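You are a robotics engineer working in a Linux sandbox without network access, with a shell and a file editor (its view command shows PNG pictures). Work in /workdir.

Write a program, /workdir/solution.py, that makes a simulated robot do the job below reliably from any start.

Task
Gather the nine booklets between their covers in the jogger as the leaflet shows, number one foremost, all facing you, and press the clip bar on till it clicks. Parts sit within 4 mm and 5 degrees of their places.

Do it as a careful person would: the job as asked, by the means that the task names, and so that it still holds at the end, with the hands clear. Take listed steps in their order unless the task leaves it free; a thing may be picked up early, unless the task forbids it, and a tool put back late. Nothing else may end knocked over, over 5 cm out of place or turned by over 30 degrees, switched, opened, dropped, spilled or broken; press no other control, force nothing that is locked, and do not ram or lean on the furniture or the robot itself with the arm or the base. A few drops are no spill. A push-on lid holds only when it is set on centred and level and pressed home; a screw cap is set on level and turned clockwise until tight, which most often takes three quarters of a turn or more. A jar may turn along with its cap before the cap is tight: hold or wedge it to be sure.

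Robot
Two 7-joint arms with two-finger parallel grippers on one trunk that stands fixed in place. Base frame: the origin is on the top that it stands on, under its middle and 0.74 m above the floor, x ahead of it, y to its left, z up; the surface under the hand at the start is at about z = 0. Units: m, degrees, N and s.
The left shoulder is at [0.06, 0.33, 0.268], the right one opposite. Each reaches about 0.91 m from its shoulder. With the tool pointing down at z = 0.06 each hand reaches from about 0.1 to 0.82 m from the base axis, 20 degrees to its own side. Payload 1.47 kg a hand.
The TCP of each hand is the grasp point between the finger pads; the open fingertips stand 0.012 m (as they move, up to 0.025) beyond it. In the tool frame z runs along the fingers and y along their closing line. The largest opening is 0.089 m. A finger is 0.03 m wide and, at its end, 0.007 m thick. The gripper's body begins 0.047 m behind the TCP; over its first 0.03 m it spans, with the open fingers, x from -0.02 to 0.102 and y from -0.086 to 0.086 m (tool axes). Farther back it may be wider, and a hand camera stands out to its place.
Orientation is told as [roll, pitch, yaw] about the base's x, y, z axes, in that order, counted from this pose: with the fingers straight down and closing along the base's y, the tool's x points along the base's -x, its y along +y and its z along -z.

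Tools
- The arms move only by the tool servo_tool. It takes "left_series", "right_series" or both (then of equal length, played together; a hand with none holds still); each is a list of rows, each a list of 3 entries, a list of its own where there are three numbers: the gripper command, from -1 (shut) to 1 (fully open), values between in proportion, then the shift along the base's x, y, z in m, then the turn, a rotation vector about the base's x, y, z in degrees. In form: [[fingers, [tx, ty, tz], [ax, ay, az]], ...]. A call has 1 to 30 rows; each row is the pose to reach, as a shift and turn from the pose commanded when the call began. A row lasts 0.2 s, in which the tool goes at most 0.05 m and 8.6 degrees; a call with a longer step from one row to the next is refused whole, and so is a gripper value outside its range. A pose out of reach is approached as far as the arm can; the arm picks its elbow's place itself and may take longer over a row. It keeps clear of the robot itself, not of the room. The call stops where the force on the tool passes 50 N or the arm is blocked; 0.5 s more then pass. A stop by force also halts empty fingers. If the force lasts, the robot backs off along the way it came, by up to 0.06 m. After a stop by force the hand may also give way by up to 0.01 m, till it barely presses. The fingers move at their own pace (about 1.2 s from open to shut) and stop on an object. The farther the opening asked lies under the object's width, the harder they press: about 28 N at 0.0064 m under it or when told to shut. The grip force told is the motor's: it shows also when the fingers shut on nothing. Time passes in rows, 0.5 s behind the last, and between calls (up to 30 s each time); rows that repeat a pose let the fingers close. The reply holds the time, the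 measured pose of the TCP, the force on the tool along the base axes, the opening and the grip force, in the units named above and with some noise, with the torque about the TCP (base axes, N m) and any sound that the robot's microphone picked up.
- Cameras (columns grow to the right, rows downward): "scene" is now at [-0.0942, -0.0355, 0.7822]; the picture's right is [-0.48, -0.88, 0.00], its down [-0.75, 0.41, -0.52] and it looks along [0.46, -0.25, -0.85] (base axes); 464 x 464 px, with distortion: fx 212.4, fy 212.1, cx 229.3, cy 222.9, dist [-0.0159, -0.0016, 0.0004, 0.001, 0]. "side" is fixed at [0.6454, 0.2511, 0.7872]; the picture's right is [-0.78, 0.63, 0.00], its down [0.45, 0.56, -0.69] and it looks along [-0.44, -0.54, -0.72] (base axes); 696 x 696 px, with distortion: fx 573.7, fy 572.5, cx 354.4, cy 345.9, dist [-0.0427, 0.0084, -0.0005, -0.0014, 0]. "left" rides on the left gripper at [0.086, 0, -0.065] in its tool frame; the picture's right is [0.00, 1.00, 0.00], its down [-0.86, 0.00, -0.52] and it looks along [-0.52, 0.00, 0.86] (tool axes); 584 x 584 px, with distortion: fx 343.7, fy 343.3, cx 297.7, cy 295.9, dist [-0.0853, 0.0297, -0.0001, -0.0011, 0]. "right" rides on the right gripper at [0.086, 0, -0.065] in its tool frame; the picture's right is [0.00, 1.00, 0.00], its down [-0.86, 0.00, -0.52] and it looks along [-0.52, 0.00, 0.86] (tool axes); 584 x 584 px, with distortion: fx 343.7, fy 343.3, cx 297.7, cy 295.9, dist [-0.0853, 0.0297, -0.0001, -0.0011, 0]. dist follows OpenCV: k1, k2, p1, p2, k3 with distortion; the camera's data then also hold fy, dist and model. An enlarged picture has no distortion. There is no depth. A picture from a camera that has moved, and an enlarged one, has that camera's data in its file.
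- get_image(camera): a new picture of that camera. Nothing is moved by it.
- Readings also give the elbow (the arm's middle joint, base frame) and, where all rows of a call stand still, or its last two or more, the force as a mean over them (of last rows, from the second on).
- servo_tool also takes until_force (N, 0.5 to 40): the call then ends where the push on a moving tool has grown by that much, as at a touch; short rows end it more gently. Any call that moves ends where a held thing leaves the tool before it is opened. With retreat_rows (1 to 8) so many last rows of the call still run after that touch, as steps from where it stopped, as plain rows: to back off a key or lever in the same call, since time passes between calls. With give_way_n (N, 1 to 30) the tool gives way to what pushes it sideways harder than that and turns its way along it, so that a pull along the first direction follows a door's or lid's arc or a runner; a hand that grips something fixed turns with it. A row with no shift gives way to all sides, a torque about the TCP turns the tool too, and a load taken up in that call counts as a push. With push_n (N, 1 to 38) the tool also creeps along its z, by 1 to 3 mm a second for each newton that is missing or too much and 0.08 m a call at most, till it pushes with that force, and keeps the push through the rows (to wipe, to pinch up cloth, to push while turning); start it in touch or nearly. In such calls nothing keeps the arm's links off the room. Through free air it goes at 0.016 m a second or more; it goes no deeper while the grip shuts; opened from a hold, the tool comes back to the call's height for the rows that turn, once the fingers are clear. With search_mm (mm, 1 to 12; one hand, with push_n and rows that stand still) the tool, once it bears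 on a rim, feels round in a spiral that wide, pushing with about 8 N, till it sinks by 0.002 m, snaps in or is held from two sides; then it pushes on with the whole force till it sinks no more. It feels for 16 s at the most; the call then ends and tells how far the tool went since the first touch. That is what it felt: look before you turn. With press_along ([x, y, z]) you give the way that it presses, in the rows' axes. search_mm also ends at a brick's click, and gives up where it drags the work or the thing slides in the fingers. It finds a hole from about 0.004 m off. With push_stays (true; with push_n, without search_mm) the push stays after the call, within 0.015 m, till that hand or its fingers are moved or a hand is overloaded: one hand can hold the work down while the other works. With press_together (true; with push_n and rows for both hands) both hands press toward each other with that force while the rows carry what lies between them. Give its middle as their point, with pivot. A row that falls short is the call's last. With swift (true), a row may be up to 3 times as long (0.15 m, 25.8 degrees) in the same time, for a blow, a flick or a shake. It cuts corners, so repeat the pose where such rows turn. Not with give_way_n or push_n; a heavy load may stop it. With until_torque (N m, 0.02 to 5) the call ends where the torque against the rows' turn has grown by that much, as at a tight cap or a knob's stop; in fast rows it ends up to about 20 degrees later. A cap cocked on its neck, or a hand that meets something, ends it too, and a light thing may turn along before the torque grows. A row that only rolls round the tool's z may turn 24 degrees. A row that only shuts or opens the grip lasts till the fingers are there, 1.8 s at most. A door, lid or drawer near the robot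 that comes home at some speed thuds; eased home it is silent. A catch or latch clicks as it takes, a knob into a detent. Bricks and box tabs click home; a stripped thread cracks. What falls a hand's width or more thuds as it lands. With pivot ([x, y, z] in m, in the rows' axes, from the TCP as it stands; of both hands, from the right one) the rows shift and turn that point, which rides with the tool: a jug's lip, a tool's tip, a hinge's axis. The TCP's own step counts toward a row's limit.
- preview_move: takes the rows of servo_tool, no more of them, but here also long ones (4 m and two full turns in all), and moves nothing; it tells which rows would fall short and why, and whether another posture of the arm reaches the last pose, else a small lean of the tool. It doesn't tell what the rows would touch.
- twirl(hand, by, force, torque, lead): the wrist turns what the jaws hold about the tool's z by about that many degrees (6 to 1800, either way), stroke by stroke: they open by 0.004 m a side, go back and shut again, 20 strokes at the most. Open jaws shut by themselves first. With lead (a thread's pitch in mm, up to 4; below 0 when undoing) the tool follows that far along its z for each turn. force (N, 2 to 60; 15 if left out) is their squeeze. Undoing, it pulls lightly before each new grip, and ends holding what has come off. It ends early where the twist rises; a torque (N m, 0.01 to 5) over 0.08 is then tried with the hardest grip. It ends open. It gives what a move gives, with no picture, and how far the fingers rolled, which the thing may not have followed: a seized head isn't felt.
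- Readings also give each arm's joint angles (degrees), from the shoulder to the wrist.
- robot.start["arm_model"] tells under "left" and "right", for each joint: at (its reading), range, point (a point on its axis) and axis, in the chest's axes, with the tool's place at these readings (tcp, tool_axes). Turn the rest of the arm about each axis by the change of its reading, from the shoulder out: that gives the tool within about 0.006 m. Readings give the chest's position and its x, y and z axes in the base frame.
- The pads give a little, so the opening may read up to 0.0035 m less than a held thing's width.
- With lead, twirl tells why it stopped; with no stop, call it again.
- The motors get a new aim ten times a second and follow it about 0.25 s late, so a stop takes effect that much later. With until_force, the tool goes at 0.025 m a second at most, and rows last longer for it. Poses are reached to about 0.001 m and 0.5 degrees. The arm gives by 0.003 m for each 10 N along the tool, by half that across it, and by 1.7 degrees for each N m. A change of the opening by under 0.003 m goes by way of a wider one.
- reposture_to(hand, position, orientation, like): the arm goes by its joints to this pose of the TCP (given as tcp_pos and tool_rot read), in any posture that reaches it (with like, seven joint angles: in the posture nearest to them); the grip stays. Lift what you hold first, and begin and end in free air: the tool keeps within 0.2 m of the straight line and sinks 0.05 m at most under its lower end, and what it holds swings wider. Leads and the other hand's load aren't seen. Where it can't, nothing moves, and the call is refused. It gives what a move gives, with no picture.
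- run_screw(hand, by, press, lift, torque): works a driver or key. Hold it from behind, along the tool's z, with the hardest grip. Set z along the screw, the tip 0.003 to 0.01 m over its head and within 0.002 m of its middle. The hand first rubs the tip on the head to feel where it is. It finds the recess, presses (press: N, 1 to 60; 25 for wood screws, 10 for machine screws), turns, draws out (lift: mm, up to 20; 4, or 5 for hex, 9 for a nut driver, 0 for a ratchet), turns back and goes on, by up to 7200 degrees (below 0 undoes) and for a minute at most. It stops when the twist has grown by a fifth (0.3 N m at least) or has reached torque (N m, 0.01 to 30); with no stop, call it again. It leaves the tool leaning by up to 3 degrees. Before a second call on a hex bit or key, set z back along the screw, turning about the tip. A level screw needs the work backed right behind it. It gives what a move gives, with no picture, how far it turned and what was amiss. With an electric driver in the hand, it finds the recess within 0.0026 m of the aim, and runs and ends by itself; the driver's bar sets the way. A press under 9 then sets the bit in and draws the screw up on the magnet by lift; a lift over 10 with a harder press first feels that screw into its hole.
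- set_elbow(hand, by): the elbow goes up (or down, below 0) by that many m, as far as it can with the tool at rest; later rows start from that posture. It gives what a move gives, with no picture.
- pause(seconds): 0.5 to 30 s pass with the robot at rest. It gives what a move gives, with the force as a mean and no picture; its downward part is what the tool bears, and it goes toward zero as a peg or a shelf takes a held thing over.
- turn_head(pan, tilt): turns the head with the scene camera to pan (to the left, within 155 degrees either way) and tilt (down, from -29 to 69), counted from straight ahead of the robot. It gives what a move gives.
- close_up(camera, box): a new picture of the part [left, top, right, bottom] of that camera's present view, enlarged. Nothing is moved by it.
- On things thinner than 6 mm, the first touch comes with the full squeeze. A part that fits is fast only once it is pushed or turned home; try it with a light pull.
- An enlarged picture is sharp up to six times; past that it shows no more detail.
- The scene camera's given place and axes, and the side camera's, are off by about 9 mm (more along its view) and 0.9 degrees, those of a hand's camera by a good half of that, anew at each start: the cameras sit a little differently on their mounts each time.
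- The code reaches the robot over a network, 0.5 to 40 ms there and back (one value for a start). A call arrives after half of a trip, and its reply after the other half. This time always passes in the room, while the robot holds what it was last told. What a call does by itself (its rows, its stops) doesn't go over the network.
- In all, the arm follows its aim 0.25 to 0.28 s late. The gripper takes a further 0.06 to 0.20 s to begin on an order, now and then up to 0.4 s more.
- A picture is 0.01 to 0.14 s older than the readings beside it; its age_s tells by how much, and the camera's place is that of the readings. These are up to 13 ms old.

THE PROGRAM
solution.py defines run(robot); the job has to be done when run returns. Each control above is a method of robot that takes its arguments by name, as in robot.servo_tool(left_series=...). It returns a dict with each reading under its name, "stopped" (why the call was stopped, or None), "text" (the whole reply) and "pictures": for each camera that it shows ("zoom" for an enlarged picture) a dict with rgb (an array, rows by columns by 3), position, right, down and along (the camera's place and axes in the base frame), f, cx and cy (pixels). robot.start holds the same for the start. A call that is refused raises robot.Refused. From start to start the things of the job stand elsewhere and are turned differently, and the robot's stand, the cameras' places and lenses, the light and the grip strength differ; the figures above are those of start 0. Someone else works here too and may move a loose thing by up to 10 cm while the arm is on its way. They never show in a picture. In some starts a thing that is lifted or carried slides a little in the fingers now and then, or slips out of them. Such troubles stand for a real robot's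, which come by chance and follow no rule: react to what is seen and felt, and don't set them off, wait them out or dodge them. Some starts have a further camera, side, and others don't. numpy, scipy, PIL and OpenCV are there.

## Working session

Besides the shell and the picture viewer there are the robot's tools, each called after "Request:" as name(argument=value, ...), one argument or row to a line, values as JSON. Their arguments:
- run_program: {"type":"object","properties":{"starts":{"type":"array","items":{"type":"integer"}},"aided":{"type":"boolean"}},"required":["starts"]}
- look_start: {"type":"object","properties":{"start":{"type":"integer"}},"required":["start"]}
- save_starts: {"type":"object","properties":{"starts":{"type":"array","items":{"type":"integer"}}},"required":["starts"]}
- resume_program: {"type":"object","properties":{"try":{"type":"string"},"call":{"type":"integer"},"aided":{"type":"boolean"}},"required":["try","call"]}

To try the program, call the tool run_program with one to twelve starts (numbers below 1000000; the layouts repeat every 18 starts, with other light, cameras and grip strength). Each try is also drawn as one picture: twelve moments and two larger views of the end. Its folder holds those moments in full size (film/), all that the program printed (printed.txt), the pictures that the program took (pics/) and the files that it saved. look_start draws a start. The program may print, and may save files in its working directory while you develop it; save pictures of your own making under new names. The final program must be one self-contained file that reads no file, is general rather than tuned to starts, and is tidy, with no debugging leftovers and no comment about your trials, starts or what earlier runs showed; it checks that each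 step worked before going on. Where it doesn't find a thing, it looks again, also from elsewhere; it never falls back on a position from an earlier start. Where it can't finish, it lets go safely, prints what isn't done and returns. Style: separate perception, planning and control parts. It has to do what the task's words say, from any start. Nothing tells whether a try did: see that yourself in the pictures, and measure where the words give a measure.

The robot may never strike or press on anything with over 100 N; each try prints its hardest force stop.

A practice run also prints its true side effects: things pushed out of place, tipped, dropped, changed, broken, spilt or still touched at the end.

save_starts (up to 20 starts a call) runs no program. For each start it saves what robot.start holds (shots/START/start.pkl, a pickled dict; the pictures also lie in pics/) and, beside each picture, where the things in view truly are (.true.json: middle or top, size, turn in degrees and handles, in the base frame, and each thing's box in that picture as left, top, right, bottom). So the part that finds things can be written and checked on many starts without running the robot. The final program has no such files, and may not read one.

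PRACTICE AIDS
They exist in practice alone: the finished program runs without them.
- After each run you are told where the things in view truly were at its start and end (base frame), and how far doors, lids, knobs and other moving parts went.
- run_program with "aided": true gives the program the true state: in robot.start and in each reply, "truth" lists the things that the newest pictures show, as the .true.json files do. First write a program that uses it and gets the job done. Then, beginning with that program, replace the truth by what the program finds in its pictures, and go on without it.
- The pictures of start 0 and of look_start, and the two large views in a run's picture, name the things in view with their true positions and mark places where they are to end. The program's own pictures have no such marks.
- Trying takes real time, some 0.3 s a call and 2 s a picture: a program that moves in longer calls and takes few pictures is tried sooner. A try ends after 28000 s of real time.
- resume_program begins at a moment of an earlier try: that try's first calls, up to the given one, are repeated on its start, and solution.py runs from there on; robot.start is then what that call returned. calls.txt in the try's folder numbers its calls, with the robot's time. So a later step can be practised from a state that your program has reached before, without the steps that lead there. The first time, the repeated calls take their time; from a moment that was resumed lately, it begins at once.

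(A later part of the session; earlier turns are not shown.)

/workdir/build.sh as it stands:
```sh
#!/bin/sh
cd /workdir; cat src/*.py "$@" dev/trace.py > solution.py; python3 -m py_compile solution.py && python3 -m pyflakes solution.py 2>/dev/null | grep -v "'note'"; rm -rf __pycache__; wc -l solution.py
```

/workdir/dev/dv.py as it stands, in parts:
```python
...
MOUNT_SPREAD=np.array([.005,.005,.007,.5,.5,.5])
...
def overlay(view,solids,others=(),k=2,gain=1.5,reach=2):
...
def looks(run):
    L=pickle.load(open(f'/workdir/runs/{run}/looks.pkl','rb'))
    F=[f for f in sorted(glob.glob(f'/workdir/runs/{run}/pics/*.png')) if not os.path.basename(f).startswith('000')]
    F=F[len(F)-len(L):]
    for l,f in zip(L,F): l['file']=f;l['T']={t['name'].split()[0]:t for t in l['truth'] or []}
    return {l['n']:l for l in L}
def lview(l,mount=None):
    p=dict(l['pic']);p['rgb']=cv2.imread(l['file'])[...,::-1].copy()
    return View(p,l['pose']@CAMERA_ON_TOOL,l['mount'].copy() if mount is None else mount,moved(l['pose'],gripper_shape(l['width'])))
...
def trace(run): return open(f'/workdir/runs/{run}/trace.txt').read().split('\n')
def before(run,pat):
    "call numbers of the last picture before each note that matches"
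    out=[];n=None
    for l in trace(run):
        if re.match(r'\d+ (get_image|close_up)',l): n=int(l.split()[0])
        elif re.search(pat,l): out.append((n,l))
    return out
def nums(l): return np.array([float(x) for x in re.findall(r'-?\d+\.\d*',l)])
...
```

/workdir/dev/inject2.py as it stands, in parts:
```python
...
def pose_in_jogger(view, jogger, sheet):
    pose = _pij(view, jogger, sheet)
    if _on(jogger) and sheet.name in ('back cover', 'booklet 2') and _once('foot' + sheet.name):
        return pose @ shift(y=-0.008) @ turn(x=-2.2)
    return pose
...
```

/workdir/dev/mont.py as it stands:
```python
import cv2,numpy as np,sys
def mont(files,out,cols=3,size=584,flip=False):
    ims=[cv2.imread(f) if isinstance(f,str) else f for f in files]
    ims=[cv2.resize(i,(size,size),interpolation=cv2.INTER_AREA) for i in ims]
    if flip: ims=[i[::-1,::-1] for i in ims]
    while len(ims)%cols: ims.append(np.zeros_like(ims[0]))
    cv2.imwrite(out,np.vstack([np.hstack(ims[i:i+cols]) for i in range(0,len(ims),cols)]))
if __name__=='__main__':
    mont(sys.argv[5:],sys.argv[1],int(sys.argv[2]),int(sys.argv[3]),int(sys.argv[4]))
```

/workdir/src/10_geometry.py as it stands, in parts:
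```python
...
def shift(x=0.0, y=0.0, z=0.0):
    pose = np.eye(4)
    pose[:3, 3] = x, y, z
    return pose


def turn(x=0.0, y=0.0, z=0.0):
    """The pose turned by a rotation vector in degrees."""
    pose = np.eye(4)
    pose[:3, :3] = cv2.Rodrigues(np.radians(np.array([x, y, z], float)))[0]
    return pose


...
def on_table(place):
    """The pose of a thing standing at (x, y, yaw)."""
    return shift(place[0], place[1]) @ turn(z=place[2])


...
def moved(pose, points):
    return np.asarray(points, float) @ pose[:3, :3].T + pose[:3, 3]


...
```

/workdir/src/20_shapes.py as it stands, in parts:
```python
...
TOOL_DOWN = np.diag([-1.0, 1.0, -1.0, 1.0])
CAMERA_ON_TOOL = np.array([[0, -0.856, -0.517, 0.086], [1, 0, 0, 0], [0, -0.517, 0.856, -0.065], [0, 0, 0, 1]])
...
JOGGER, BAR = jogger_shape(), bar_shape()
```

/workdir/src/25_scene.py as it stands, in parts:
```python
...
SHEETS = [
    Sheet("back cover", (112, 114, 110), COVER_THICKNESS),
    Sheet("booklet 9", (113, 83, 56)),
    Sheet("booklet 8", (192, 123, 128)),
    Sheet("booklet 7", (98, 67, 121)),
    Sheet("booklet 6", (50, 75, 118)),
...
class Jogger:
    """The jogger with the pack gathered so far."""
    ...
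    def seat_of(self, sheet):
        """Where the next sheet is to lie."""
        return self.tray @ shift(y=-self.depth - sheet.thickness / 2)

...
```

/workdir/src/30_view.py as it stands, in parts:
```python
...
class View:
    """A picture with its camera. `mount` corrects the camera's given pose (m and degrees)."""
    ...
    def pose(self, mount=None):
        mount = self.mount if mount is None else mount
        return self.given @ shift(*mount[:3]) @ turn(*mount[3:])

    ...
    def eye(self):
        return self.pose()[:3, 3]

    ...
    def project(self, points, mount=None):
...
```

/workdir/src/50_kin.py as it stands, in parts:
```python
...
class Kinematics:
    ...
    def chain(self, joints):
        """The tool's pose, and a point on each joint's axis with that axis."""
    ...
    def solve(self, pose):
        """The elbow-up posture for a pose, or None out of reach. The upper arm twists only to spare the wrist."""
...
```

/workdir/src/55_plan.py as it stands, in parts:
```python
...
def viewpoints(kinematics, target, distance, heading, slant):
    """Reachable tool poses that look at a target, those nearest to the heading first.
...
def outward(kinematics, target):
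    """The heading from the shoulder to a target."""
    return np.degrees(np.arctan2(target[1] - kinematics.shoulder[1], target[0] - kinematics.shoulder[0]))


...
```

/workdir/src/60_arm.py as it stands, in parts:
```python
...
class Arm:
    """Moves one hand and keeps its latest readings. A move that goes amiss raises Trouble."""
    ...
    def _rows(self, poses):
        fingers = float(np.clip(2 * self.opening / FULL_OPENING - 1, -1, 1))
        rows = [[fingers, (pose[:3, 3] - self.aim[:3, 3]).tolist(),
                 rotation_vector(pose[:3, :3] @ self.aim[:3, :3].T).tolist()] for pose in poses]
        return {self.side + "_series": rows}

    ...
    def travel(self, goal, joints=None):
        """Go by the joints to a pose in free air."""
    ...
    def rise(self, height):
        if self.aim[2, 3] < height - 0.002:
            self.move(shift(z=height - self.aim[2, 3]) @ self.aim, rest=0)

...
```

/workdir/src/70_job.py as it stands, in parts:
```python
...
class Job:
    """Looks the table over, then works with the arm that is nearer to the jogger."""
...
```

View /workdir/runs/015_start14/film.png

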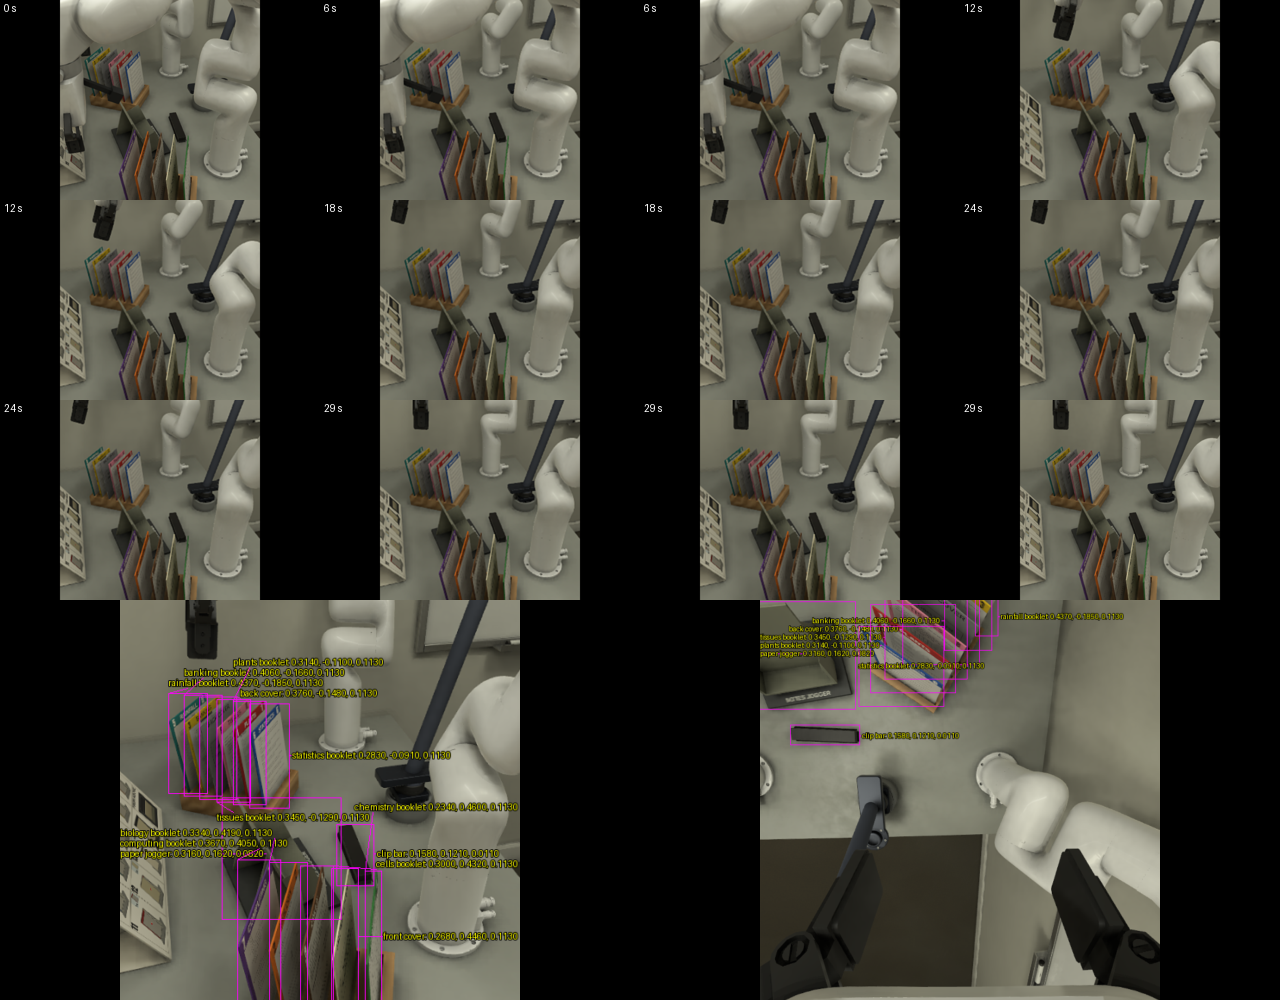

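```bash
cd /workdir && grep -h "repos" runs/015_*/trace.txt | grep "\[0.06" | awk '{print $1,$3,$4,$5,$6,$11}'; cat > dev/k4.py <<'E'
import sys; sys.path.insert(0,'dev')
exec(open('dev/dv.py').read())
class R: start=pickle.load(open('shots/0/start.pkl','rb'))
A={s[0]:Arm(R,s) for s in ('left','right')}
rows=[];sv=[]
for run in sorted(os.listdir('runs')):
    if run[:3] not in ('013','014','015'): continue
    last={};tl=0
    for l in trace(run):
        m=re.match(r'(\d+) (servo|repos) (.) ([\d.]+) (\{.*\})? (\S+) (\S+) \S+ \S+ (\S+) \S+ (\S+)',l)
        if not m:
            if re.match(r'\d+ ',l): tl=None
            continue
        p,r,q=(np.array(eval(m[i])) for i in (6,7,9)); h=m[3]
        P=shift(*p);P[:3,:3]=Rotation.from_euler('xyz',r,degrees=True).as_matrix()@TOOL_DOWN[:3,:3]
        s=A[h].kinematics.solve(P)
        if m[2]=='repos' and h in last and p[0]>.07 and s is not None:
            K=A[h].kinematics
            zs=np.array([K.chain(last[h]+f*(q-last[h]))[0][2,3] for f in np.linspace(0,1,11)])
            rows.append((run,int(m[1]),abs(q-s).max(),abs(q-last[h]).max(),float(m[4])-tl if tl else np.nan,min(zs[0],zs[-1])-zs.min(),float(m[8]),q))
        if m[2]=='servo': sv.append((abs(q[2]),run,int(m[1]),q.tolist()))
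        last[h]=q;tl=float(m[4])
print(len(rows))
for r in sorted(rows,key=lambda r:-r[2])[:12]: print('dev',r)
for r in sorted([r for r in rows if r[6]<.004],key=lambda r:-r[5])[:6]: print('sink',r)
X=np.array([(r[3],r[4]) for r in rows if r[4]==r[4]]); c=np.polyfit(X[:,0],X[:,1],1); print(c)
for r in sorted([r for r in rows if r[4]==r[4]],key=lambda r:-(r[4]-np.polyval(c,r[3])))[:8]: print('slow',r)
print([s for s in sorted(sv,reverse=True) if s[2]>5][:15])
E
python3 dev/k4.py | sed 's/np.float64//g; s/np.int64//g' | cut -c1-1500
```

```text
7 l 14.9 [0.0642,0.3299,0.5913] [0.1,25.0,179.9] [90,-50,17,84,-22,148,82]
98 r 206.9 [0.0647,-0.3303,0.5912] [0.0,25.0,179.9] [124,-42,15,80,-21,157,116]
134 l 282.1 [0.0637,0.3294,0.5908] [0.0,25.5,-180.0] [-56,-59,-13,88,17,137,-49]
7 l 15.2 [0.0638,0.3297,0.5911] [0.2,25.1,179.9] [90,-50,17,84,-22,147,82]
7 l 14.4 [0.0642,0.3296,0.5913] [0.1,25.2,179.9] [91,-50,17,84,-23,147,82]
100 r 209.6 [0.0639,-0.3306,0.5914] [0.1,25.0,-180.0] [54,-59,13,88,-17,137,48]
136 l 286.2 [0.0651,0.3305,0.5916] [0.0,24.8,179.9] [124,-42,15,80,-21,157,116]
7 l 14.8 [0.0642,0.3305,0.5912] [0.2,25.2,-179.8] [91,-50,17,84,-23,148,82]
7 l 15.0 [0.0639,0.3298,0.591] [0.0,25.1,179.9] [91,-50,17,84,-22,148,82]
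97 r 207.4 [0.0637,-0.33,0.5908] [-0.1,25.1,179.9] [1,-65,0,90,0,130,1]
133 l 283.1 [0.0645,0.33,0.591] [0.3,24.8,-179.7] [124,-43,15,81,-21,157,115]
7 l 14.9 [0.0642,0.33,0.5911] [0.1,25.0,-180.0] [91,-50,17,84,-22,148,82]
99 r 206.7 [0.0644,-0.3306,0.5909] [-0.1,24.9,-179.8] [124,-43,15,81,-21,157,115]
135 l 281.2 [0.0636,0.3307,0.5907] [0.0,25.1,179.8] [91,-50,17,84,-22,148,82]
806
dev ('013_start2', 129, (22.84467897534958), (65), nan, (0.0), 0.0161, array([ 49,  -1,  22, 105,   6,  77,  -3]))
dev ('015_start14', 17, (21.864156833300967), (55), nan, (0.0), 0.0888, array([ 72, -31,   9,  86, -12, 129,  70]))
dev ('015_start8', 159, (21.436034246359213), (23), nan, (0.0), 0.0156, array([ 11,  -1, -21, 104,   1,  83, -78]))
dev ('013_start2', 193, (20.544906477085704), (62), nan, (0.0003757315135943795), 0.0158, array([ 47,  -1,  20, 104,   6,  77,  -6]))
dev ('014_start8', 244, (19.31595651074616), (181), nan, (0.0), 0.0158, array([  9,  -1, -19, 103,   1,  83, -78]))
dev ('013_start2', 113, (19.0), (21), nan, (0.00026079566139891597), 0.0159, array([  8,   2, -19, 100,   2,  84, -82]))
dev ('013_start2', 48, (18.20641904564698), (59), nan, (0.0), 0.0161, array([ 45,   0,  18, 103,   5,  78, -10]))
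dev ('015_start14', 12, (18.156546281624173), (49), nan, (0.0), 0.0888, array([ 75, -31,   9,  90, -16, 119,  72]))
dev ('013_start7', 48, (16.216580138885377), (53), nan, (0.0), 0.0158, array([ 38,   2,  16, 100,   4,  80, -27]))
dev ('013_start2', 161, (15.071560845497885), (54), nan, (0.0009712813853561819), 0.016, array([ 44,   1,  15, 102,   5,  78, -14]))
dev ('013_start5', 81, (15.0), (113), nan, (0.0010749410105647117), 0.0159, array([ 30,  -2,  15, 106,   6,  78, -18]))
dev ('013_start7', 144, (14.063963186466566), (53), nan, (0.0), 0.016, array([ 48,  -4,  13, 107,   6,  78, -21]))
sink ('015_start15', 128, (1.0), (169), 4.199999999999989, (0.013015060520485011), 0.0021, array([ 57,  19,   1,  59,  14,  88, 137]))
sink ('015_start17', 125, (0.47471829950225697), (172), 4.099999999999966, (0.00864355562664787), 0.0022, array([ 57,  10,   0,  70,  13,  84, 139]))
sink ('013_start1', 40, (0.4936354254059978), (155), 3.8000000000000114, (0.0), 0.0021, array([ 21, -23,   0, 100,   0, 103, -86]))
sink ('013_start1', 56, (0.8842113572731307), (117), 3.0, (0.0), 0.0019, array([ 20, -23,   0, 100,   0, 103,  94]))
sink ('013_start1', 72, (1.4161594962794766), (152), 3.6999999999999886, (0.0), 0.0017, array([ 22, -22,  -1,  99,   0, 103, -86]))
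sink ('013_start1', 88, (0.5357918838575415), (123), 3.299999999999983, (0.0), 0.0018, array([ 21, -22,   0,  99,   0, 103,  93]))
[0.0177 0.9885]
slow ('014_start3', 97, (2.0), (64), 2.8999999999999773, (0.0), 0.0162, array([ 56,   0,   2, 103,   5,  80, -31]))
slow ('014_start8', 203, (1.1090949091300786), (38), 2.400000000000034, (0.0), 0.0159, array([ -2, -35,  -1, 134,   1,  87, -70]))
slow ('014_start16', 209, (1.306587063001814), (61), 2.8000000000000114, (0.0), 0.002, array([ 14, -19,   1,  96,   0, 102,  -3]))
slow ('013_start6', 225, (1.5937529351982107), (56), 2.6999999999999886, (0.0), 0.0279, array([ 31,  -7,  -1, 108,  -8, 105, 116]))
slow ('015_start12', 73, (1.0), (34), 2.3000000000000114, (0.0), 0.0019, array([ 19, -21,   1,  99,   0, 102,  97]))
slow ('013_start2', 72, (2.203871177380904), (35), 2.299999999999983, (0.0), 0.0019, array([ 30, -11,   2,  89,   0, 102, -63]))
slow ('013_start10', 56, (0.5641351357290318), (37), 2.299999999999997, (0.0), 0.002, array([ 21, -19,   0,  97,   0, 102,  21]))
slow ('013_start10', 136, (1.214685114531619), (43), 2.3999999999999773, (0.0), 0.002, array([ 22, -18,   1,  95,   0, 103,  23]))
[((46), '015_start16', 198, [-40, -34, 46, 137, 33, 74, 151]), ((46), '015_start16', 197, [-40, -34, 46, 137, 33, 74, 151]), ((45), '015_start16', 114, [-40, -34, 45, 137, 32, 73, 150]), ((44), '015_start16', 116, [-40, -34, 44, 137, 32, 74, 150]), ((44), '015_start16', 115, [-40, -34, 44, 137, 32, 74, 150]), ((43), '015_start16', 196, [-40, -36, 43, 132, 31, 81, 152]), ((42), '015_start16', 113, [-41, -35, 42, 132, 30, 80, 150]), ((40), '015_start16', 199, [-42, -30, 40, 132, 31, 80, 147]), ((39), '015_start16', 195, [-43, -34, 39, 122, 27, 90, 152]), ((38), '015_start16', 117, [-43, -30, 38, 132, 30, 80, 146]), ((38), '015_start16',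 112, [-43, -34, 38, 122, 27, 89, 150]), ((36), '015_start16', 200, [-44, -29, 36, 124, 28, 87, 147]), ((35), '015_start16', 118, [-44, -28, 35, 124, 27, 87, 146]), ((25), '013_start2', 136, [50, 6, 25, 73, 3, 102, 2]), ((24), '013_start2', 135, [50, 2, 24, 118, 6, 60, -2])]
```

```bash
cd /workdir && cat > dev/tk.py <<'E'


def run(robot):
    job = Job(robot); L, R = job.arms
    for arm in (L, R):
        side = np.sign(arm.kinematics.shoulder[1])
        arm.rise(.42)
        arm.travel(shift(.4, side * .3, 0.5) @ turn(z=180) @ turn(y=22) @ TOOL_DOWN)
    home, look = R.aim, L.aim
    for q in ([0,-25,0,125,0,60,0], [0,-50,0,100,0,130,0], [0,-55,0,120,0,115,0], [0,-55,0,120,0,135,0], [0,-60,0,130,0,120,0], [0,-45,0,85,0,140,0], [0,-65,0,125,0,120,0]):
        q = np.array(q, float)
        try: L.travel(L.kinematics.chain(q)[0], q)
        except Trouble as e: print(q, e); continue
        out = ''
        for x in (.15, .2, .25, .3, .35):
            best = []
            for yaw in (-110, 70):
                R.travel(shift(.33, -.05, .46) @ turn(z=yaw) @ TOOL_DOWN)
                ok = None
                for y in (.1, .14, .18, .22, .26):
                    P = [shift(x, y, z) @ turn(z=yaw) @ TOOL_DOWN for z in (.45, .33, .21)]
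                    t = robot.preview_move(**R._rows(P))["text"]
                    if 'other arm' in t: break
                    ok = y
                best.append(ok)
            out += f' {x}:{best}'
        print(q.astype(int), L.joints.round().astype(int), L.pose[:3, 3].round(2), out)
        R.travel(home); L.travel(look)
E
./build.sh dev/tk.py
```

```text
1445 solution.py
```

Request:
run_program(
  starts=[8],
  aided=true,
)

```text
start 8: the program ran to its end; ended at 340 s after 413 calls; force stops 0; side effects: none; picture: runs/016_start8/film.png
truly, at the start (base frame, m): paper jogger middle [0.35, -0.097, 0.082], turned -69.0 degrees; back cover middle [0.42, -0.372, 0.113], turned -112.0 degrees; cells booklet middle [0.374, 0.171, 0.113], turned -116.0 degrees; tissues booklet middle [0.386, -0.358, 0.113], turned -112.0 degrees; computing booklet middle [0.438, 0.139, 0.113], turned -116.0 degrees; statistics booklet middle [0.32, -0.331, 0.113], turned -112.0 degrees; rainfall booklet middle [0.487, -0.399, 0.113], turned -112.0 degrees; chemistry booklet middle [0.31, 0.203, 0.113], turned -116.0 degrees; banking booklet middle [0.453, -0.385, 0.113], turned -112.0 degrees; biology booklet middle [0.406, 0.155, 0.113], turned -116.0 degrees; plants booklet middle [0.353, -0.344, 0.113], turned -112.0 degrees; front cover middle [0.342, 0.187, 0.113], turned -116.0 degrees; clip bar middle [0.177, -0.028, 0.011], turned -98.0 degrees; long slotted stand middle [0.396, -0.362, 0.024], turned -112.0 degrees; short slotted stand middle [0.367, 0.175, 0.024], turned -116.0 degrees; leaflet middle [0.654, -0.173, 0.133], turned -89.0 degrees
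truly, at the end (base frame, m): paper jogger middle [0.35, -0.097, 0.082], turned -69.0 degrees; back cover middle [0.42, -0.372, 0.113], turned -112.0 degrees; cells booklet middle [0.374, 0.171, 0.113], turned -116.0 degrees; tissues booklet middle [0.386, -0.358, 0.113], turned -112.0 degrees; computing booklet middle [0.438, 0.139, 0.113], turned -116.0 degrees; statistics booklet middle [0.32, -0.331, 0.113], turned -112.0 degrees; rainfall booklet middle [0.487, -0.399, 0.113], turned -112.0 degrees; chemistry booklet middle [0.31, 0.203, 0.113], turned -116.0 degrees; banking booklet middle [0.453, -0.385, 0.113], turned -112.0 degrees; biology booklet middle [0.406, 0.155, 0.113], turned -116.0 degrees; plants booklet middle [0.353, -0.344, 0.113], turned -112.0 degrees; front cover middle [0.342, 0.187, 0.113], turned -116.0 degrees; clip bar middle [0.177, -0.028, 0.011], turned -98.0 degrees
[  0 -25   0 125   0  60   0] [  0 -25   0 125   0  60   0] [0.49 0.33 0.37]  0.15:[0.14, 0.14] 0.2:[0.26, 0.26] 0.25:[0.26, 0.26] 0.3:[0.26, 0.26] 0.35:[0.26, 0.26]
[  0 -50   0 100   0 130   0] [  0 -50   0 100   0 130   0] [0.16 0.33 0.53]  0.15:[0.14, 0.14] 0.2:[0.26, 0.26] 0.25:[0.26, 0.26] 0.3:[0.26, 0.26] 0.35:[0.26, 0.26]
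[  0 -55   0 120   0 115   0] [  0 -56   0 120   0 115   0] [0.2  0.33 0.45]  0.15:[0.14, 0.14] 0.2:[0.18, 0.18] 0.25:[0.26, 0.26] 0.3:[0.26, 0.26] 0.35:[0.26, 0.26]
[  0 -55   0 120   0 135   0] [  0 -55   0 120   0 135   0] [0.11 0.33 0.44]  0.15:[0.14, 0.14] 0.2:[0.26, 0.26] 0.25:[0.26, 0.26] 0.3:[0.26, 0.26] 0.35:[0.26, 0.26]
[  0 -60   0 130   0 120   0] [  0 -60   0 130   0 120   0] [0.16 0.33 0.39]  0.15:[0.14, 0.14] 0.2:[0.18, 0.18] 0.25:[0.26, 0.26] 0.3:[0.26, 0.26] 0.35:[0.26, 0.26]
[  0 -45   0  85   0 140   0] [  0 -45   0  85   0 140   0] [0.13 0.33 0.58]  0.15:[0.14, 0.14] 0.2:[0.26, 0.26] 0.25:[0.26, 0.26] 0.3:[0.26, 0.26] 0.35:[0.26, 0.26]
[  0 -65   0 125   0 120   0] [  0 -66   0 125   0 120   0] [0.15 0.33 0.43]  0.15:[0.14, 0.14] 0.2:[0.26, 0.26] 0.25:[0.26, 0.26] 0.3:[0.26, 0.26] 0.35:[0.26, 0.26]
```

```bash
cd /workdir && cat > dev/s1.py <<'E'
import sys; sys.path.insert(0,'dev')
exec(open('dev/dv.py').read())
ims=[]
for run,n in (('015_start8',266),('015_start15',273)):
    L=looks(run);k=L[n];v=lview(k)
    j=Jogger(nums([l for m,l in before(run,'^# jogger') if m<n][-1])[:3]); j.pack=SHEETS[:10]
    seat=j.seat_of(SHEETS[10])
    for nm in ('front','plants'):
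        t=k['T'][nm]; print(run,nm,t['centre'],t['tilt'],t['foot_top_z'],(moved(np.linalg.inv(seat),t['centre'])*1e3).round(1))
    p=pose_in_jogger(v,j,SHEETS[10])
    ims.append(overlay(v,moved(p,SHEETS[10].shape)[None],moved(on_table(j.place),JOGGER),k=1,gain=1.2))
cv2.imwrite('v/s1.png',np.hstack(ims))
E
python3 dev/s1.py; grep -h "# jogger" runs/015_start{8,12,15,17}/trace.txt; sed -n '/^27[4-9] \|^28[0-3] /p' runs/015_start15/trace.txt | cut -c1-220; grep -h "# seat" runs/015_start15/trace.txt
```

```text
015_start8 front [0.356, -0.096, 0.128] 20 [0.029, 0.227] [  0.6   0.  104.5]
015_start8 plants [0.357, -0.095, 0.128] 20 [0.029, 0.227] [  0.    1.3 105. ]
seat [ 0.1 -5.4  0. ] [-1.8 -0.   0.3] 0.94 168
015_start15 front [0.348, -0.207, 0.128] 20 [0.029, 0.227] [ -0.7   0.3 104.6]
015_start15 plants [0.347, -0.205, 0.128] 20 [0.029, 0.227] [  1.    1.6 105.1]
seat [ 0.1 -0.1  0. ] [ 0.2 -0.   0.3] 0.65 176
# jogger Fit(values=array([  0.3499,  -0.0976, -68.5665]), support=0.7997128499641063, count=4179) [-0.002   0.0001  0.0056 -0.2266  0.3145 -0.1954]
# jogger Fit(values=array([  0.3503,  -0.0975, -69.3246]), support=0.6856205576817933, count=3658) [-0.0089  0.0039 -0.0076 -0.4448  0.1598  1.0311]
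# jogger Fit(values=array([  0.3501,  -0.2238, -77.9141]), support=0.7875697984947803, count=4119) [-0.0022 -0.002  -0.0072  0.4012 -0.7622  0.3654]
# jogger Fit(values=array([  0.35  ,  -0.2238, -77.2864]), support=0.7561827956989248, count=3720) [-0.001  -0.0018 -0.0041  0.0824 -0.0565 -0.4102]
# jogger Fit(values=array([ 0.3541, -0.2075, 79.7032]), support=0.8362953692115144, count=3995) [ 0.003  -0.0061  0.0016 -0.255   0.5173 -0.1423]
# jogger Fit(values=array([ 0.3542, -0.2075, 78.7055]), support=0.792458432304038, count=3368) [-0.0003  0.001  -0.0113 -0.6013 -0.0473  0.7811]
# jogger Fit(values=array([ 0.3478, -0.1774, 82.2131]), support=0.8027210884353742, count=3822) [-0.0041  0.0002 -0.0053  0.7108  0.1245 -0.3357]
# jogger Fit(values=array([ 0.3478, -0.1776, 81.7547]), support=0.6946175637393768, count=3530) [ 0.0003 -0.0039  0.0068 -0.4368 -0.165   0.486 ]
274 repos r 590.7  [0.4492,-0.1896,0.3517] [9.0,0.3,79.0] [0.0,0.2,-0.1] [-0.03,-0.03,0.01] 0.0161 0.0 [13,-6,4,102,4,92,118]  
275 preview_move {} ['every row is in reach']
276 servo r 592.3  [0.4492,-0.1896,0.3516] [9.0,0.3,79.0] [0.2,-0.1,-0.2] [0.01,0.02,0.03] 0.0 22.1 [13,-6,4,102,4,92,118]  
277 servo r 598.8 {'until_force': 5} [0.4257,-0.1855,0.2054] [9.1,0.4,79.0] [-0.6,0.8,0.8] [0.01,0.02,0.01] 0.0 22.9 [14,-7,5,127,5,68,118]  
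278 servo r 603.3 {'until_force': 5} [0.4123,-0.1832,0.1223] [9.0,0.3,79.0] [-0.2,0.5,0.2] [0.02,-0.01,0.01] 0.0 22.2 [14,-2,6,137,6,53,118]  
279 servo r 608.3 {'until_force': 3} [0.386,-0.1777,0.1018] [19.9,0.2,78.8] [0.8,1.0,0.6] [0.04,0.0,0.03] 0.0 22.5 [14,4,6,134,11,60,114] STOP ['stopped in row 22 (right hand): touch']
280 servo r 611.2  [0.4487,-0.19,0.3517] [9.6,0.4,78.8] [0.3,0.4,-0.1] [0.01,0.0,-0.03] 0.0 22.9 [12,-5,5,101,5,93,118]  
281 servo r 612.8  [0.4487,-0.19,0.3516] [9.6,0.4,78.8] [0.5,-0.5,-0.3] [-0.04,-0.04,0.02] 0.0159 0.0 [12,-5,5,101,5,93,118]  
282 repos r 615.0  [0.3353,-0.2047,0.3686] [-0.2,11.3,173.1] [-0.1,-0.5,0.1] [-0.02,0.01,-0.02] 0.0159 0.0 [31,-42,-1,132,-7,81,38]  
283 servo r 616.2  [0.3354,-0.2046,0.3686] [-0.2,11.2,173.0] [0.1,0.1,0.5] [0.05,0.0,-0.02] 0.0159 0.0 [31,-42,-1,132,-7,81,38]  
# seat [-0.  -0.3  0. ] [-0.1  0.   0.1] 0.89 165
# seat [0.2 0.2 0. ] [ 0.  0. -0.] 0.89 163
# seat [0.3 0.4 0. ] [ 0.1  0.  -0.1] 0.85 165
# seat [ 0.  -1.7  0. ] [-0.7 -0.   0. ] 0.9 198
# seat [ 0.3  0.7 -0. ] [ 0.  -0.   0.3] 0.94 164
# seat [ 0.  1. -0.] [ 0.1 -0.   0.2] 0.86 167
# seat [ 0.3  0.5 -0. ] [ 0.1  0.  -0.4] 0.67 164
# seat [-0.1  0.6  0. ] [ 0.1 -0.   0.8] 0.93 166
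# seat [-0.1  0.9 -0. ] [ 0.1 -0.   0.2] 0.81 167
# seat [ 0.5  1.  -0. ] [0.  0.  0.2] 0.84 165
# seat [ -0.1 -39.4  -0.1] [-10.8   0.    0.3] 0.56 195
# seat [-1.2  0.4  0. ] [ 0.1 -0.1  0.1] 0.87 162
```

View /workdir/v/s1.png

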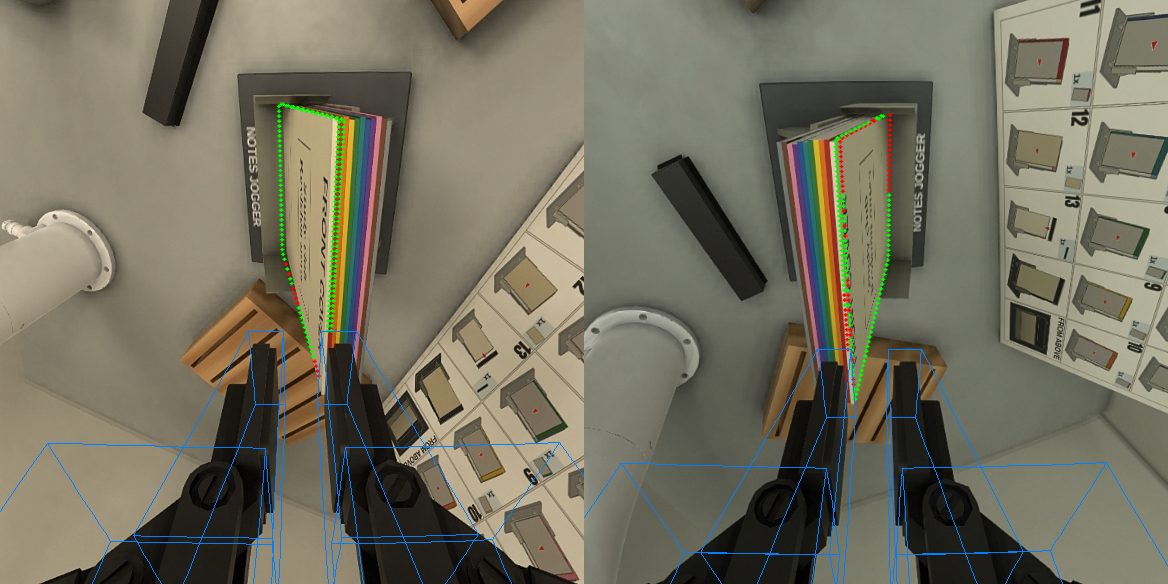

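```bash
cd /workdir && for f in runs/01[1-5]_*/trace.txt; do grep -m1 -H "# jogger" $f | sed 's/runs.\(...\)_start\([0-9]*\).trace.txt:# jogger Fit(values=array/\2 \1/; s/support=\(0...\)[0-9]*/\1/'; done | sort -n | cut -c1-140; cat > dev/k5.py <<'E'
import sys; sys.path.insert(0,'dev')
exec(open('dev/dv.py').read())
class R: start=pickle.load(open('shots/0/start.pkl','rb'))
K=Arm(R,'right').kinematics
a,b=np.array([35,27,4,48,29,103,109.]),np.array([25,-28,0,103,0,104,-55.])
for f in np.linspace(0,1,9): print(K.chain(a+f*(b-a))[0][:3,3])
for q in ([6,-36,0,111,-2,84,6],[26,-21,0,100,-10,82,26],[16,-40,6,106,-4,94,18],[75,-31,9,90,-16,119,72]): print(q,K.chain(np.array(q,float))[1][3])
E
python3 dev/k5.py
```

```text
0 011([  0.377 ,  -0.243 , -86.2801]), 0.72, count=3417) [ 0.0075  0.0002  0.0012 -0.0628 -0.3842  0.4315]
1 012([  0.3882,  -0.1934, 106.2819]), 0.34, count=4063) [ 0.0151  0.0147  0.0009  2.4243 -1.9376 -0.4999]
1 013([  0.3923,  -0.2056, 107.1911]), 0.82, count=4229) [ 0.0056 -0.0019 -0.0043  0.4016  0.5633 -0.5411]
2 012([  0.3669,  -0.1225, -84.7321]), 0.77, count=4130) [ 0.0014 -0.0021  0.0036 -0.5206 -0.0046  0.0491]
2 013([  0.367 ,  -0.1224, -84.9558]), 0.76, count=4131) [ 0.0013 -0.0014  0.0038 -0.3972 -0.0363  0.26  ]
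3 012([ 0.3373, -0.2415, 92.1301]), 0.83, count=4079) [-0.0023 -0.002  -0.0048  0.1308 -0.1567 -0.0855]
3 014([ 0.3375, -0.2417, 91.9337]), 0.83, count=4132) [-0.0018 -0.002  -0.0047  0.1371 -0.2739  0.0632]
4 012([  0.3386,  -0.1732, -92.3968]), 0.77, count=4012) [-0.0011  0.0018  0.0021 -0.4286 -0.0998  0.0774]
5 012([  0.3762,  -0.2368, -80.2581]), 0.76, count=4157) [ 0.0008 -0.0012  0.0025  0.1282  0.0759  0.3741]
5 013([  0.376 ,  -0.2369, -80.0534]), 0.77, count=4151) [ 0.0006 -0.0016  0.0024  0.0612  0.1658  0.2051]
6 012([  0.2695,  -0.2051, -91.0179]), 0.41, count=3980) [ 0.0049  0.0016  0.0032  0.7182 -0.7399  0.5998]
6 013([  0.2764,  -0.2019, -90.1489]), 0.73, count=3996) [-0.0016 -0.0029  0.0006  0.9495 -0.1635 -0.1613]
7 012([  0.3174,  -0.1874, -74.7902]), 0.74, count=4139) [-0.0004 -0.0024  0.0028 -0.0918  0.1881  0.0281]
7 013([  0.3173,  -0.1876, -75.2995]), 0.74, count=4150) [ 0.     -0.0023  0.0038 -0.12    0.0161  0.4731]
8 014([  0.3498,  -0.0975, -68.9547]), 0.80, count=4179) [-0.0012  0.0003  0.0057 -0.1747  0.1287  0.1186]
8 015([  0.3499,  -0.0976, -68.5665]), 0.79, count=4179) [-0.002   0.0001  0.0056 -0.2266  0.3145 -0.1954]
9 012([ 0.3712, -0.2011, 91.3825]), 0.41, count=4072) [ 0.0047  0.0015 -0.0026 -0.4969 -0.5554  0.4016]
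9 013([ 0.3638, -0.1944, 91.5259]), 0.82, count=3927) [-0.0033  0.0051 -0.0032 -0.6097 -0.6627  0.1575]
10 012([   0.3846,   -0.176 , -179.1264]), 0.74, count=3865) [ 0.0019 -0.0005 -0.0137  0.0581 -0.5422  0.3185]
10 013([   0.3848,   -0.1756, -179.8742]), 0.74, count=3910) [ 0.0015  0.0002 -0.0137  0.1914 -0.6388  1.0464]
11 012([   0.2978,   -0.1311, -100.6302]), 0.77, count=3856) [-0.0028  0.0037  0.0056  0.0911  0.1309  0.0943]
11 013([   0.2978,   -0.1314, -100.905 ]), 0.76, count=3850) [-0.0024  0.0037  0.0056  0.0701  0.0196  0.3393]
11 014([   0.2979,   -0.1313, -100.8738]), 0.76, count=3854) [-0.0026  0.0041  0.0057  0.1468  0.0763  0.2955]
12 015([  0.3501,  -0.2238, -77.9141]), 0.78, count=4119) [-0.0022 -0.002  -0.0072  0.4012 -0.7622  0.3654]
13 015([  0.352 ,  -0.2004, -76.3775]), 0.70, count=4244) [ 0.0011 -0.0071  0.007  -0.2091  0.3084 -0.4596]
14 011([  0.3161,   0.1615, -79.0937]), 0.73, count=3236) [ 0.0034 -0.0029 -0.0102 -0.1864 -0.0774 -0.1486]
15 015([ 0.3541, -0.2075, 79.7032]), 0.83, count=3995) [ 0.003  -0.0061  0.0016 -0.255   0.5173 -0.1423]
16 014([   0.3903,   -0.2169, -162.0551]), 0.69, count=4228) [-0.0004  0.0027  0.0034 -0.0883  0.0351  0.3884]
16 015([   0.3906,   -0.217 , -162.2025]), 0.68, count=4234) [ 0.0004  0.0036  0.0041  0.0745 -0.1232  0.5296]
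17 015([ 0.3478, -0.1774, 82.2131]), 0.80, count=3822) [-0.0041  0.0002 -0.0053  0.7108  0.1245 -0.3357]
[0.429  0.1162 0.4603]
[0.4258 0.0791 0.4709]
[0.4199 0.04   0.4792]
[ 0.4112 -0.0003  0.485 ]
[ 0.3998 -0.0415  0.4881]
[ 0.3859 -0.0829  0.4881]
[ 0.3697 -0.124   0.4851]
[ 0.3515 -0.1642  0.4788]
[ 0.3318 -0.2032  0.4693]
[6, -36, 0, 111, -2, 84, 6] [-0.069  -0.3435  0.5358]
[26, -21, 0, 100, -10, 82, 26] [ 0.0097 -0.3545  0.5603]
[16, -40, 6, 106, -4, 94, 18] [-0.0841 -0.3655  0.5259]
[75, -31, 9, 90, -16, 119, 72] [ 0.0245 -0.4306  0.5458]
```

```bash
cd /workdir && cat > dev/c1.py <<'E'
import sys; sys.path.insert(0,'dev')
exec(open('dev/dv.py').read())
class R: start=pickle.load(open('shots/0/start.pkl','rb'))
K=Arm(R,'right').kinematics
base=[(0.3, 270, 18), (0.3, 90, 18), (0.33, 0, 21), (0.42, 180, 5)]
for name,S in (('base',base),('+90',base+[(.36,90,-18)]),('+180',base+[(.36,180,-18)]),('+270',base+[(.36,270,-18)]),('r180',base[:3]+[(.42,180,-18)]),('+2',base+[(.36,90,-18),(.36,270,-18)]),('+s',base+[(.36,90,-18),(.36,90,40)])):
  out=[]
  for pl in ((.378,-.243,-86),(.277,-.2,-90),(.35,-.097,-69),(.39,-.2,107)):
    pl=np.array(pl);t=np.r_[pl[:2],.09];V=[]
    for d,tu,sl in S:
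        for more in (0,15,-15,30,-30):
            P=next(viewpoints(K,t,d,outward(K,t)+tu,sl+more),None)
            if P is not None: break
        V.append(View(R.start['pictures']['right'],P@CAMERA_ON_TOOL,np.zeros(6)))
    f=lambda a:np.r_[np.ravel([v.project(moved(on_table(a),JOGGER),a[3:]) for v in V])/2,a[3:]/MOUNT_SPREAD]
    a=np.r_[pl,np.zeros(6)];J=np.stack([(f(a+e)-f(a))/1e-6 for e in np.eye(9)*1e-6],1)
    out.append((np.sqrt(np.diag(np.linalg.inv(J.T@J)))[2].round(3).item(),int(np.degrees(np.arccos(-P[2,2]))),K.solve(P).round().astype(int).tolist()))
  print(name,out)
E
python3 dev/c1.py
```

```text
base [(0.432, 15, [15, -45, 0, 126, 0, 82, 0]), (0.432, 15, [47, -55, 0, 130, -11, 94, 44]), (0.432, 15, [39, -37, 0, 122, 0, 78, 0]), (0.424, 16, [21, -40, 0, 124, 0, 80, 0])]
+90 [(0.341, 39, [58, -6, 0, 111, -28, 102, 133]), (0.345, 39, [81, -16, 0, 120, -25, 106, 140]), (0.342, 39, [78, 0, 0, 104, -30, 101, 130]), (0.333, 39, [62, -2, 0, 107, -29, 101, 131])]
+180 [(0.348, 39, [75, -48, 0, 146, -38, 93, 106]), (0.35, 39, [112, -54, 0, 146, -33, 109, 121]), (0.348, 39, [89, -43, 0, 144, -39, 85, 101]), (0.332, 39, [76, -45, 0, 145, -38, 88, 103])]
+270 [(0.334, 39, [-27, -6, 0, 111, 28, 102, -133]), (0.329, 39, [-20, -16, 0, 120, 25, 106, -140]), (0.333, 39, [0, 0, 0, 104, 30, 101, -130]), (0.333, 39, [-19, -2, 0, 107, 29, 101, -131])]
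r180 [(0.355, 39, [81, -45, 0, 135, -37, 103, 106]), (0.355, 39, [117, -48, 0, 135, -32, 118, 122]), (0.355, 39, [95, -41, 0, 134, -38, 95, 100]), (0.341, 39, [82, -43, 0, 134, -38, 98, 103])]
+2 [(0.296, 39, [-27, -6, 0, 111, 28, 102, -133]), (0.295, 39, [-20, -16, 0, 120, 25, 106, -140]), (0.296, 39, [0, 0, 0, 104, 30, 101, -130]), (0.292, 39, [-19, -2, 0, 107, 29, 101, -131])]
+s [(0.271, 19, [-17, -17, 0, 117, 16, 90, 56]), (0.271, 18, [-9, -29, 0, 126, 15, 95, 50]), (0.271, 18, [9, -10, 0, 111, 16, 89, 59]), (0.271, 18, [-9, -13, 0, 113, 16, 89, 58])]
```

```bash
cd /workdir && cat > dev/c1.py <<'E'
import sys; sys.path.insert(0,'dev')
exec(open('dev/dv.py').read())
class R: start=pickle.load(open('shots/0/start.pkl','rb'))
K=Arm(R,'right').kinematics
base=[(0,0.3, 270, 18), (0,0.3, 90, 18), (0,0.33, 0, 21), (0,0.42, 180, 5)]
for name,S in (('base',base),('5',base[:3]+[(.15,.42,180,5),(-.15,.42,180,5)]),('5b',base[:3]+[(.12,.42,180,5),(-.12,.42,180,5)])):
  out=[]
  for pl in ((.378,-.243,-86),(.277,-.2,-90),(.35,-.097,-69),(.39,-.2,107)):
    pl=np.array(pl);V=[]
    for a,d,tu,sl in S:
        t=np.r_[pl[0],pl[1]+a,.09]
        for more in (0,15,-15,30,-30):
            P=next(viewpoints(K,t,d,outward(K,t)+tu,sl+more),None)
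            if P is not None: break
        V.append(View(R.start['pictures']['right'],P@CAMERA_ON_TOOL,np.zeros(6)))
    f=lambda a:np.r_[np.ravel([v.project(moved(on_table(a),JOGGER),a[3:]) for v in V])/2,a[3:]/MOUNT_SPREAD]
    a=np.r_[pl,np.zeros(6)];J=np.stack([(f(a+e)-f(a))/1e-6 for e in np.eye(9)*1e-6],1)
    px=V[-1].project(moved(on_table(pl),JOGGER)).reshape(-1,2)
    out.append((np.sqrt(np.diag(np.linalg.inv(J.T@J)))[2].round(3).item(),px.min(0).round().tolist(),px.max(0).round().tolist(),K.solve(P).round().astype(int).tolist()))
  print(name,out)
E
python3 dev/c1.py
```

```text
base [(0.432, [220.0, 158.0], [382.0, 297.0], [15, -45, 0, 126, 0, 82, 0]), (0.432, [221.0, 170.0], [376.0, 286.0], [47, -55, 0, 130, -11, 94, 44]), (0.432, [216.0, 151.0], [384.0, 302.0], [39, -37, 0, 122, 0, 78, 0]), (0.424, [221.0, 166.0], [374.0, 292.0], [21, -40, 0, 124, 0, 80, 0])]
5 [(0.109, [74.0, 175.0], [278.0, 318.0], [-11, -46, 0, 127, 0, 83, 0]), (0.115, [138.0, 220.0], [318.0, 389.0], [21, -56, 0, 129, -15, 102, 67]), (0.109, [70.0, 133.0], [272.0, 264.0], [16, -50, 0, 129, 0, 85, 0]), (0.109, [98.0, 155.0], [279.0, 316.0], [-3, -44, 0, 126, 0, 82, 0])]
5b [(0.122, [99.0, 168.0], [293.0, 303.0], [-6, -46, 0, 127, 0, 83, 0]), (0.128, [137.0, 197.0], [324.0, 363.0], [29, -56, 0, 129, -15, 102, 67]), (0.122, [104.0, 138.0], [289.0, 256.0], [21, -48, 0, 128, 0, 84, 0]), (0.122, [120.0, 150.0], [296.0, 300.0], [2, -44, 0, 126, 0, 82, 0])]
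```

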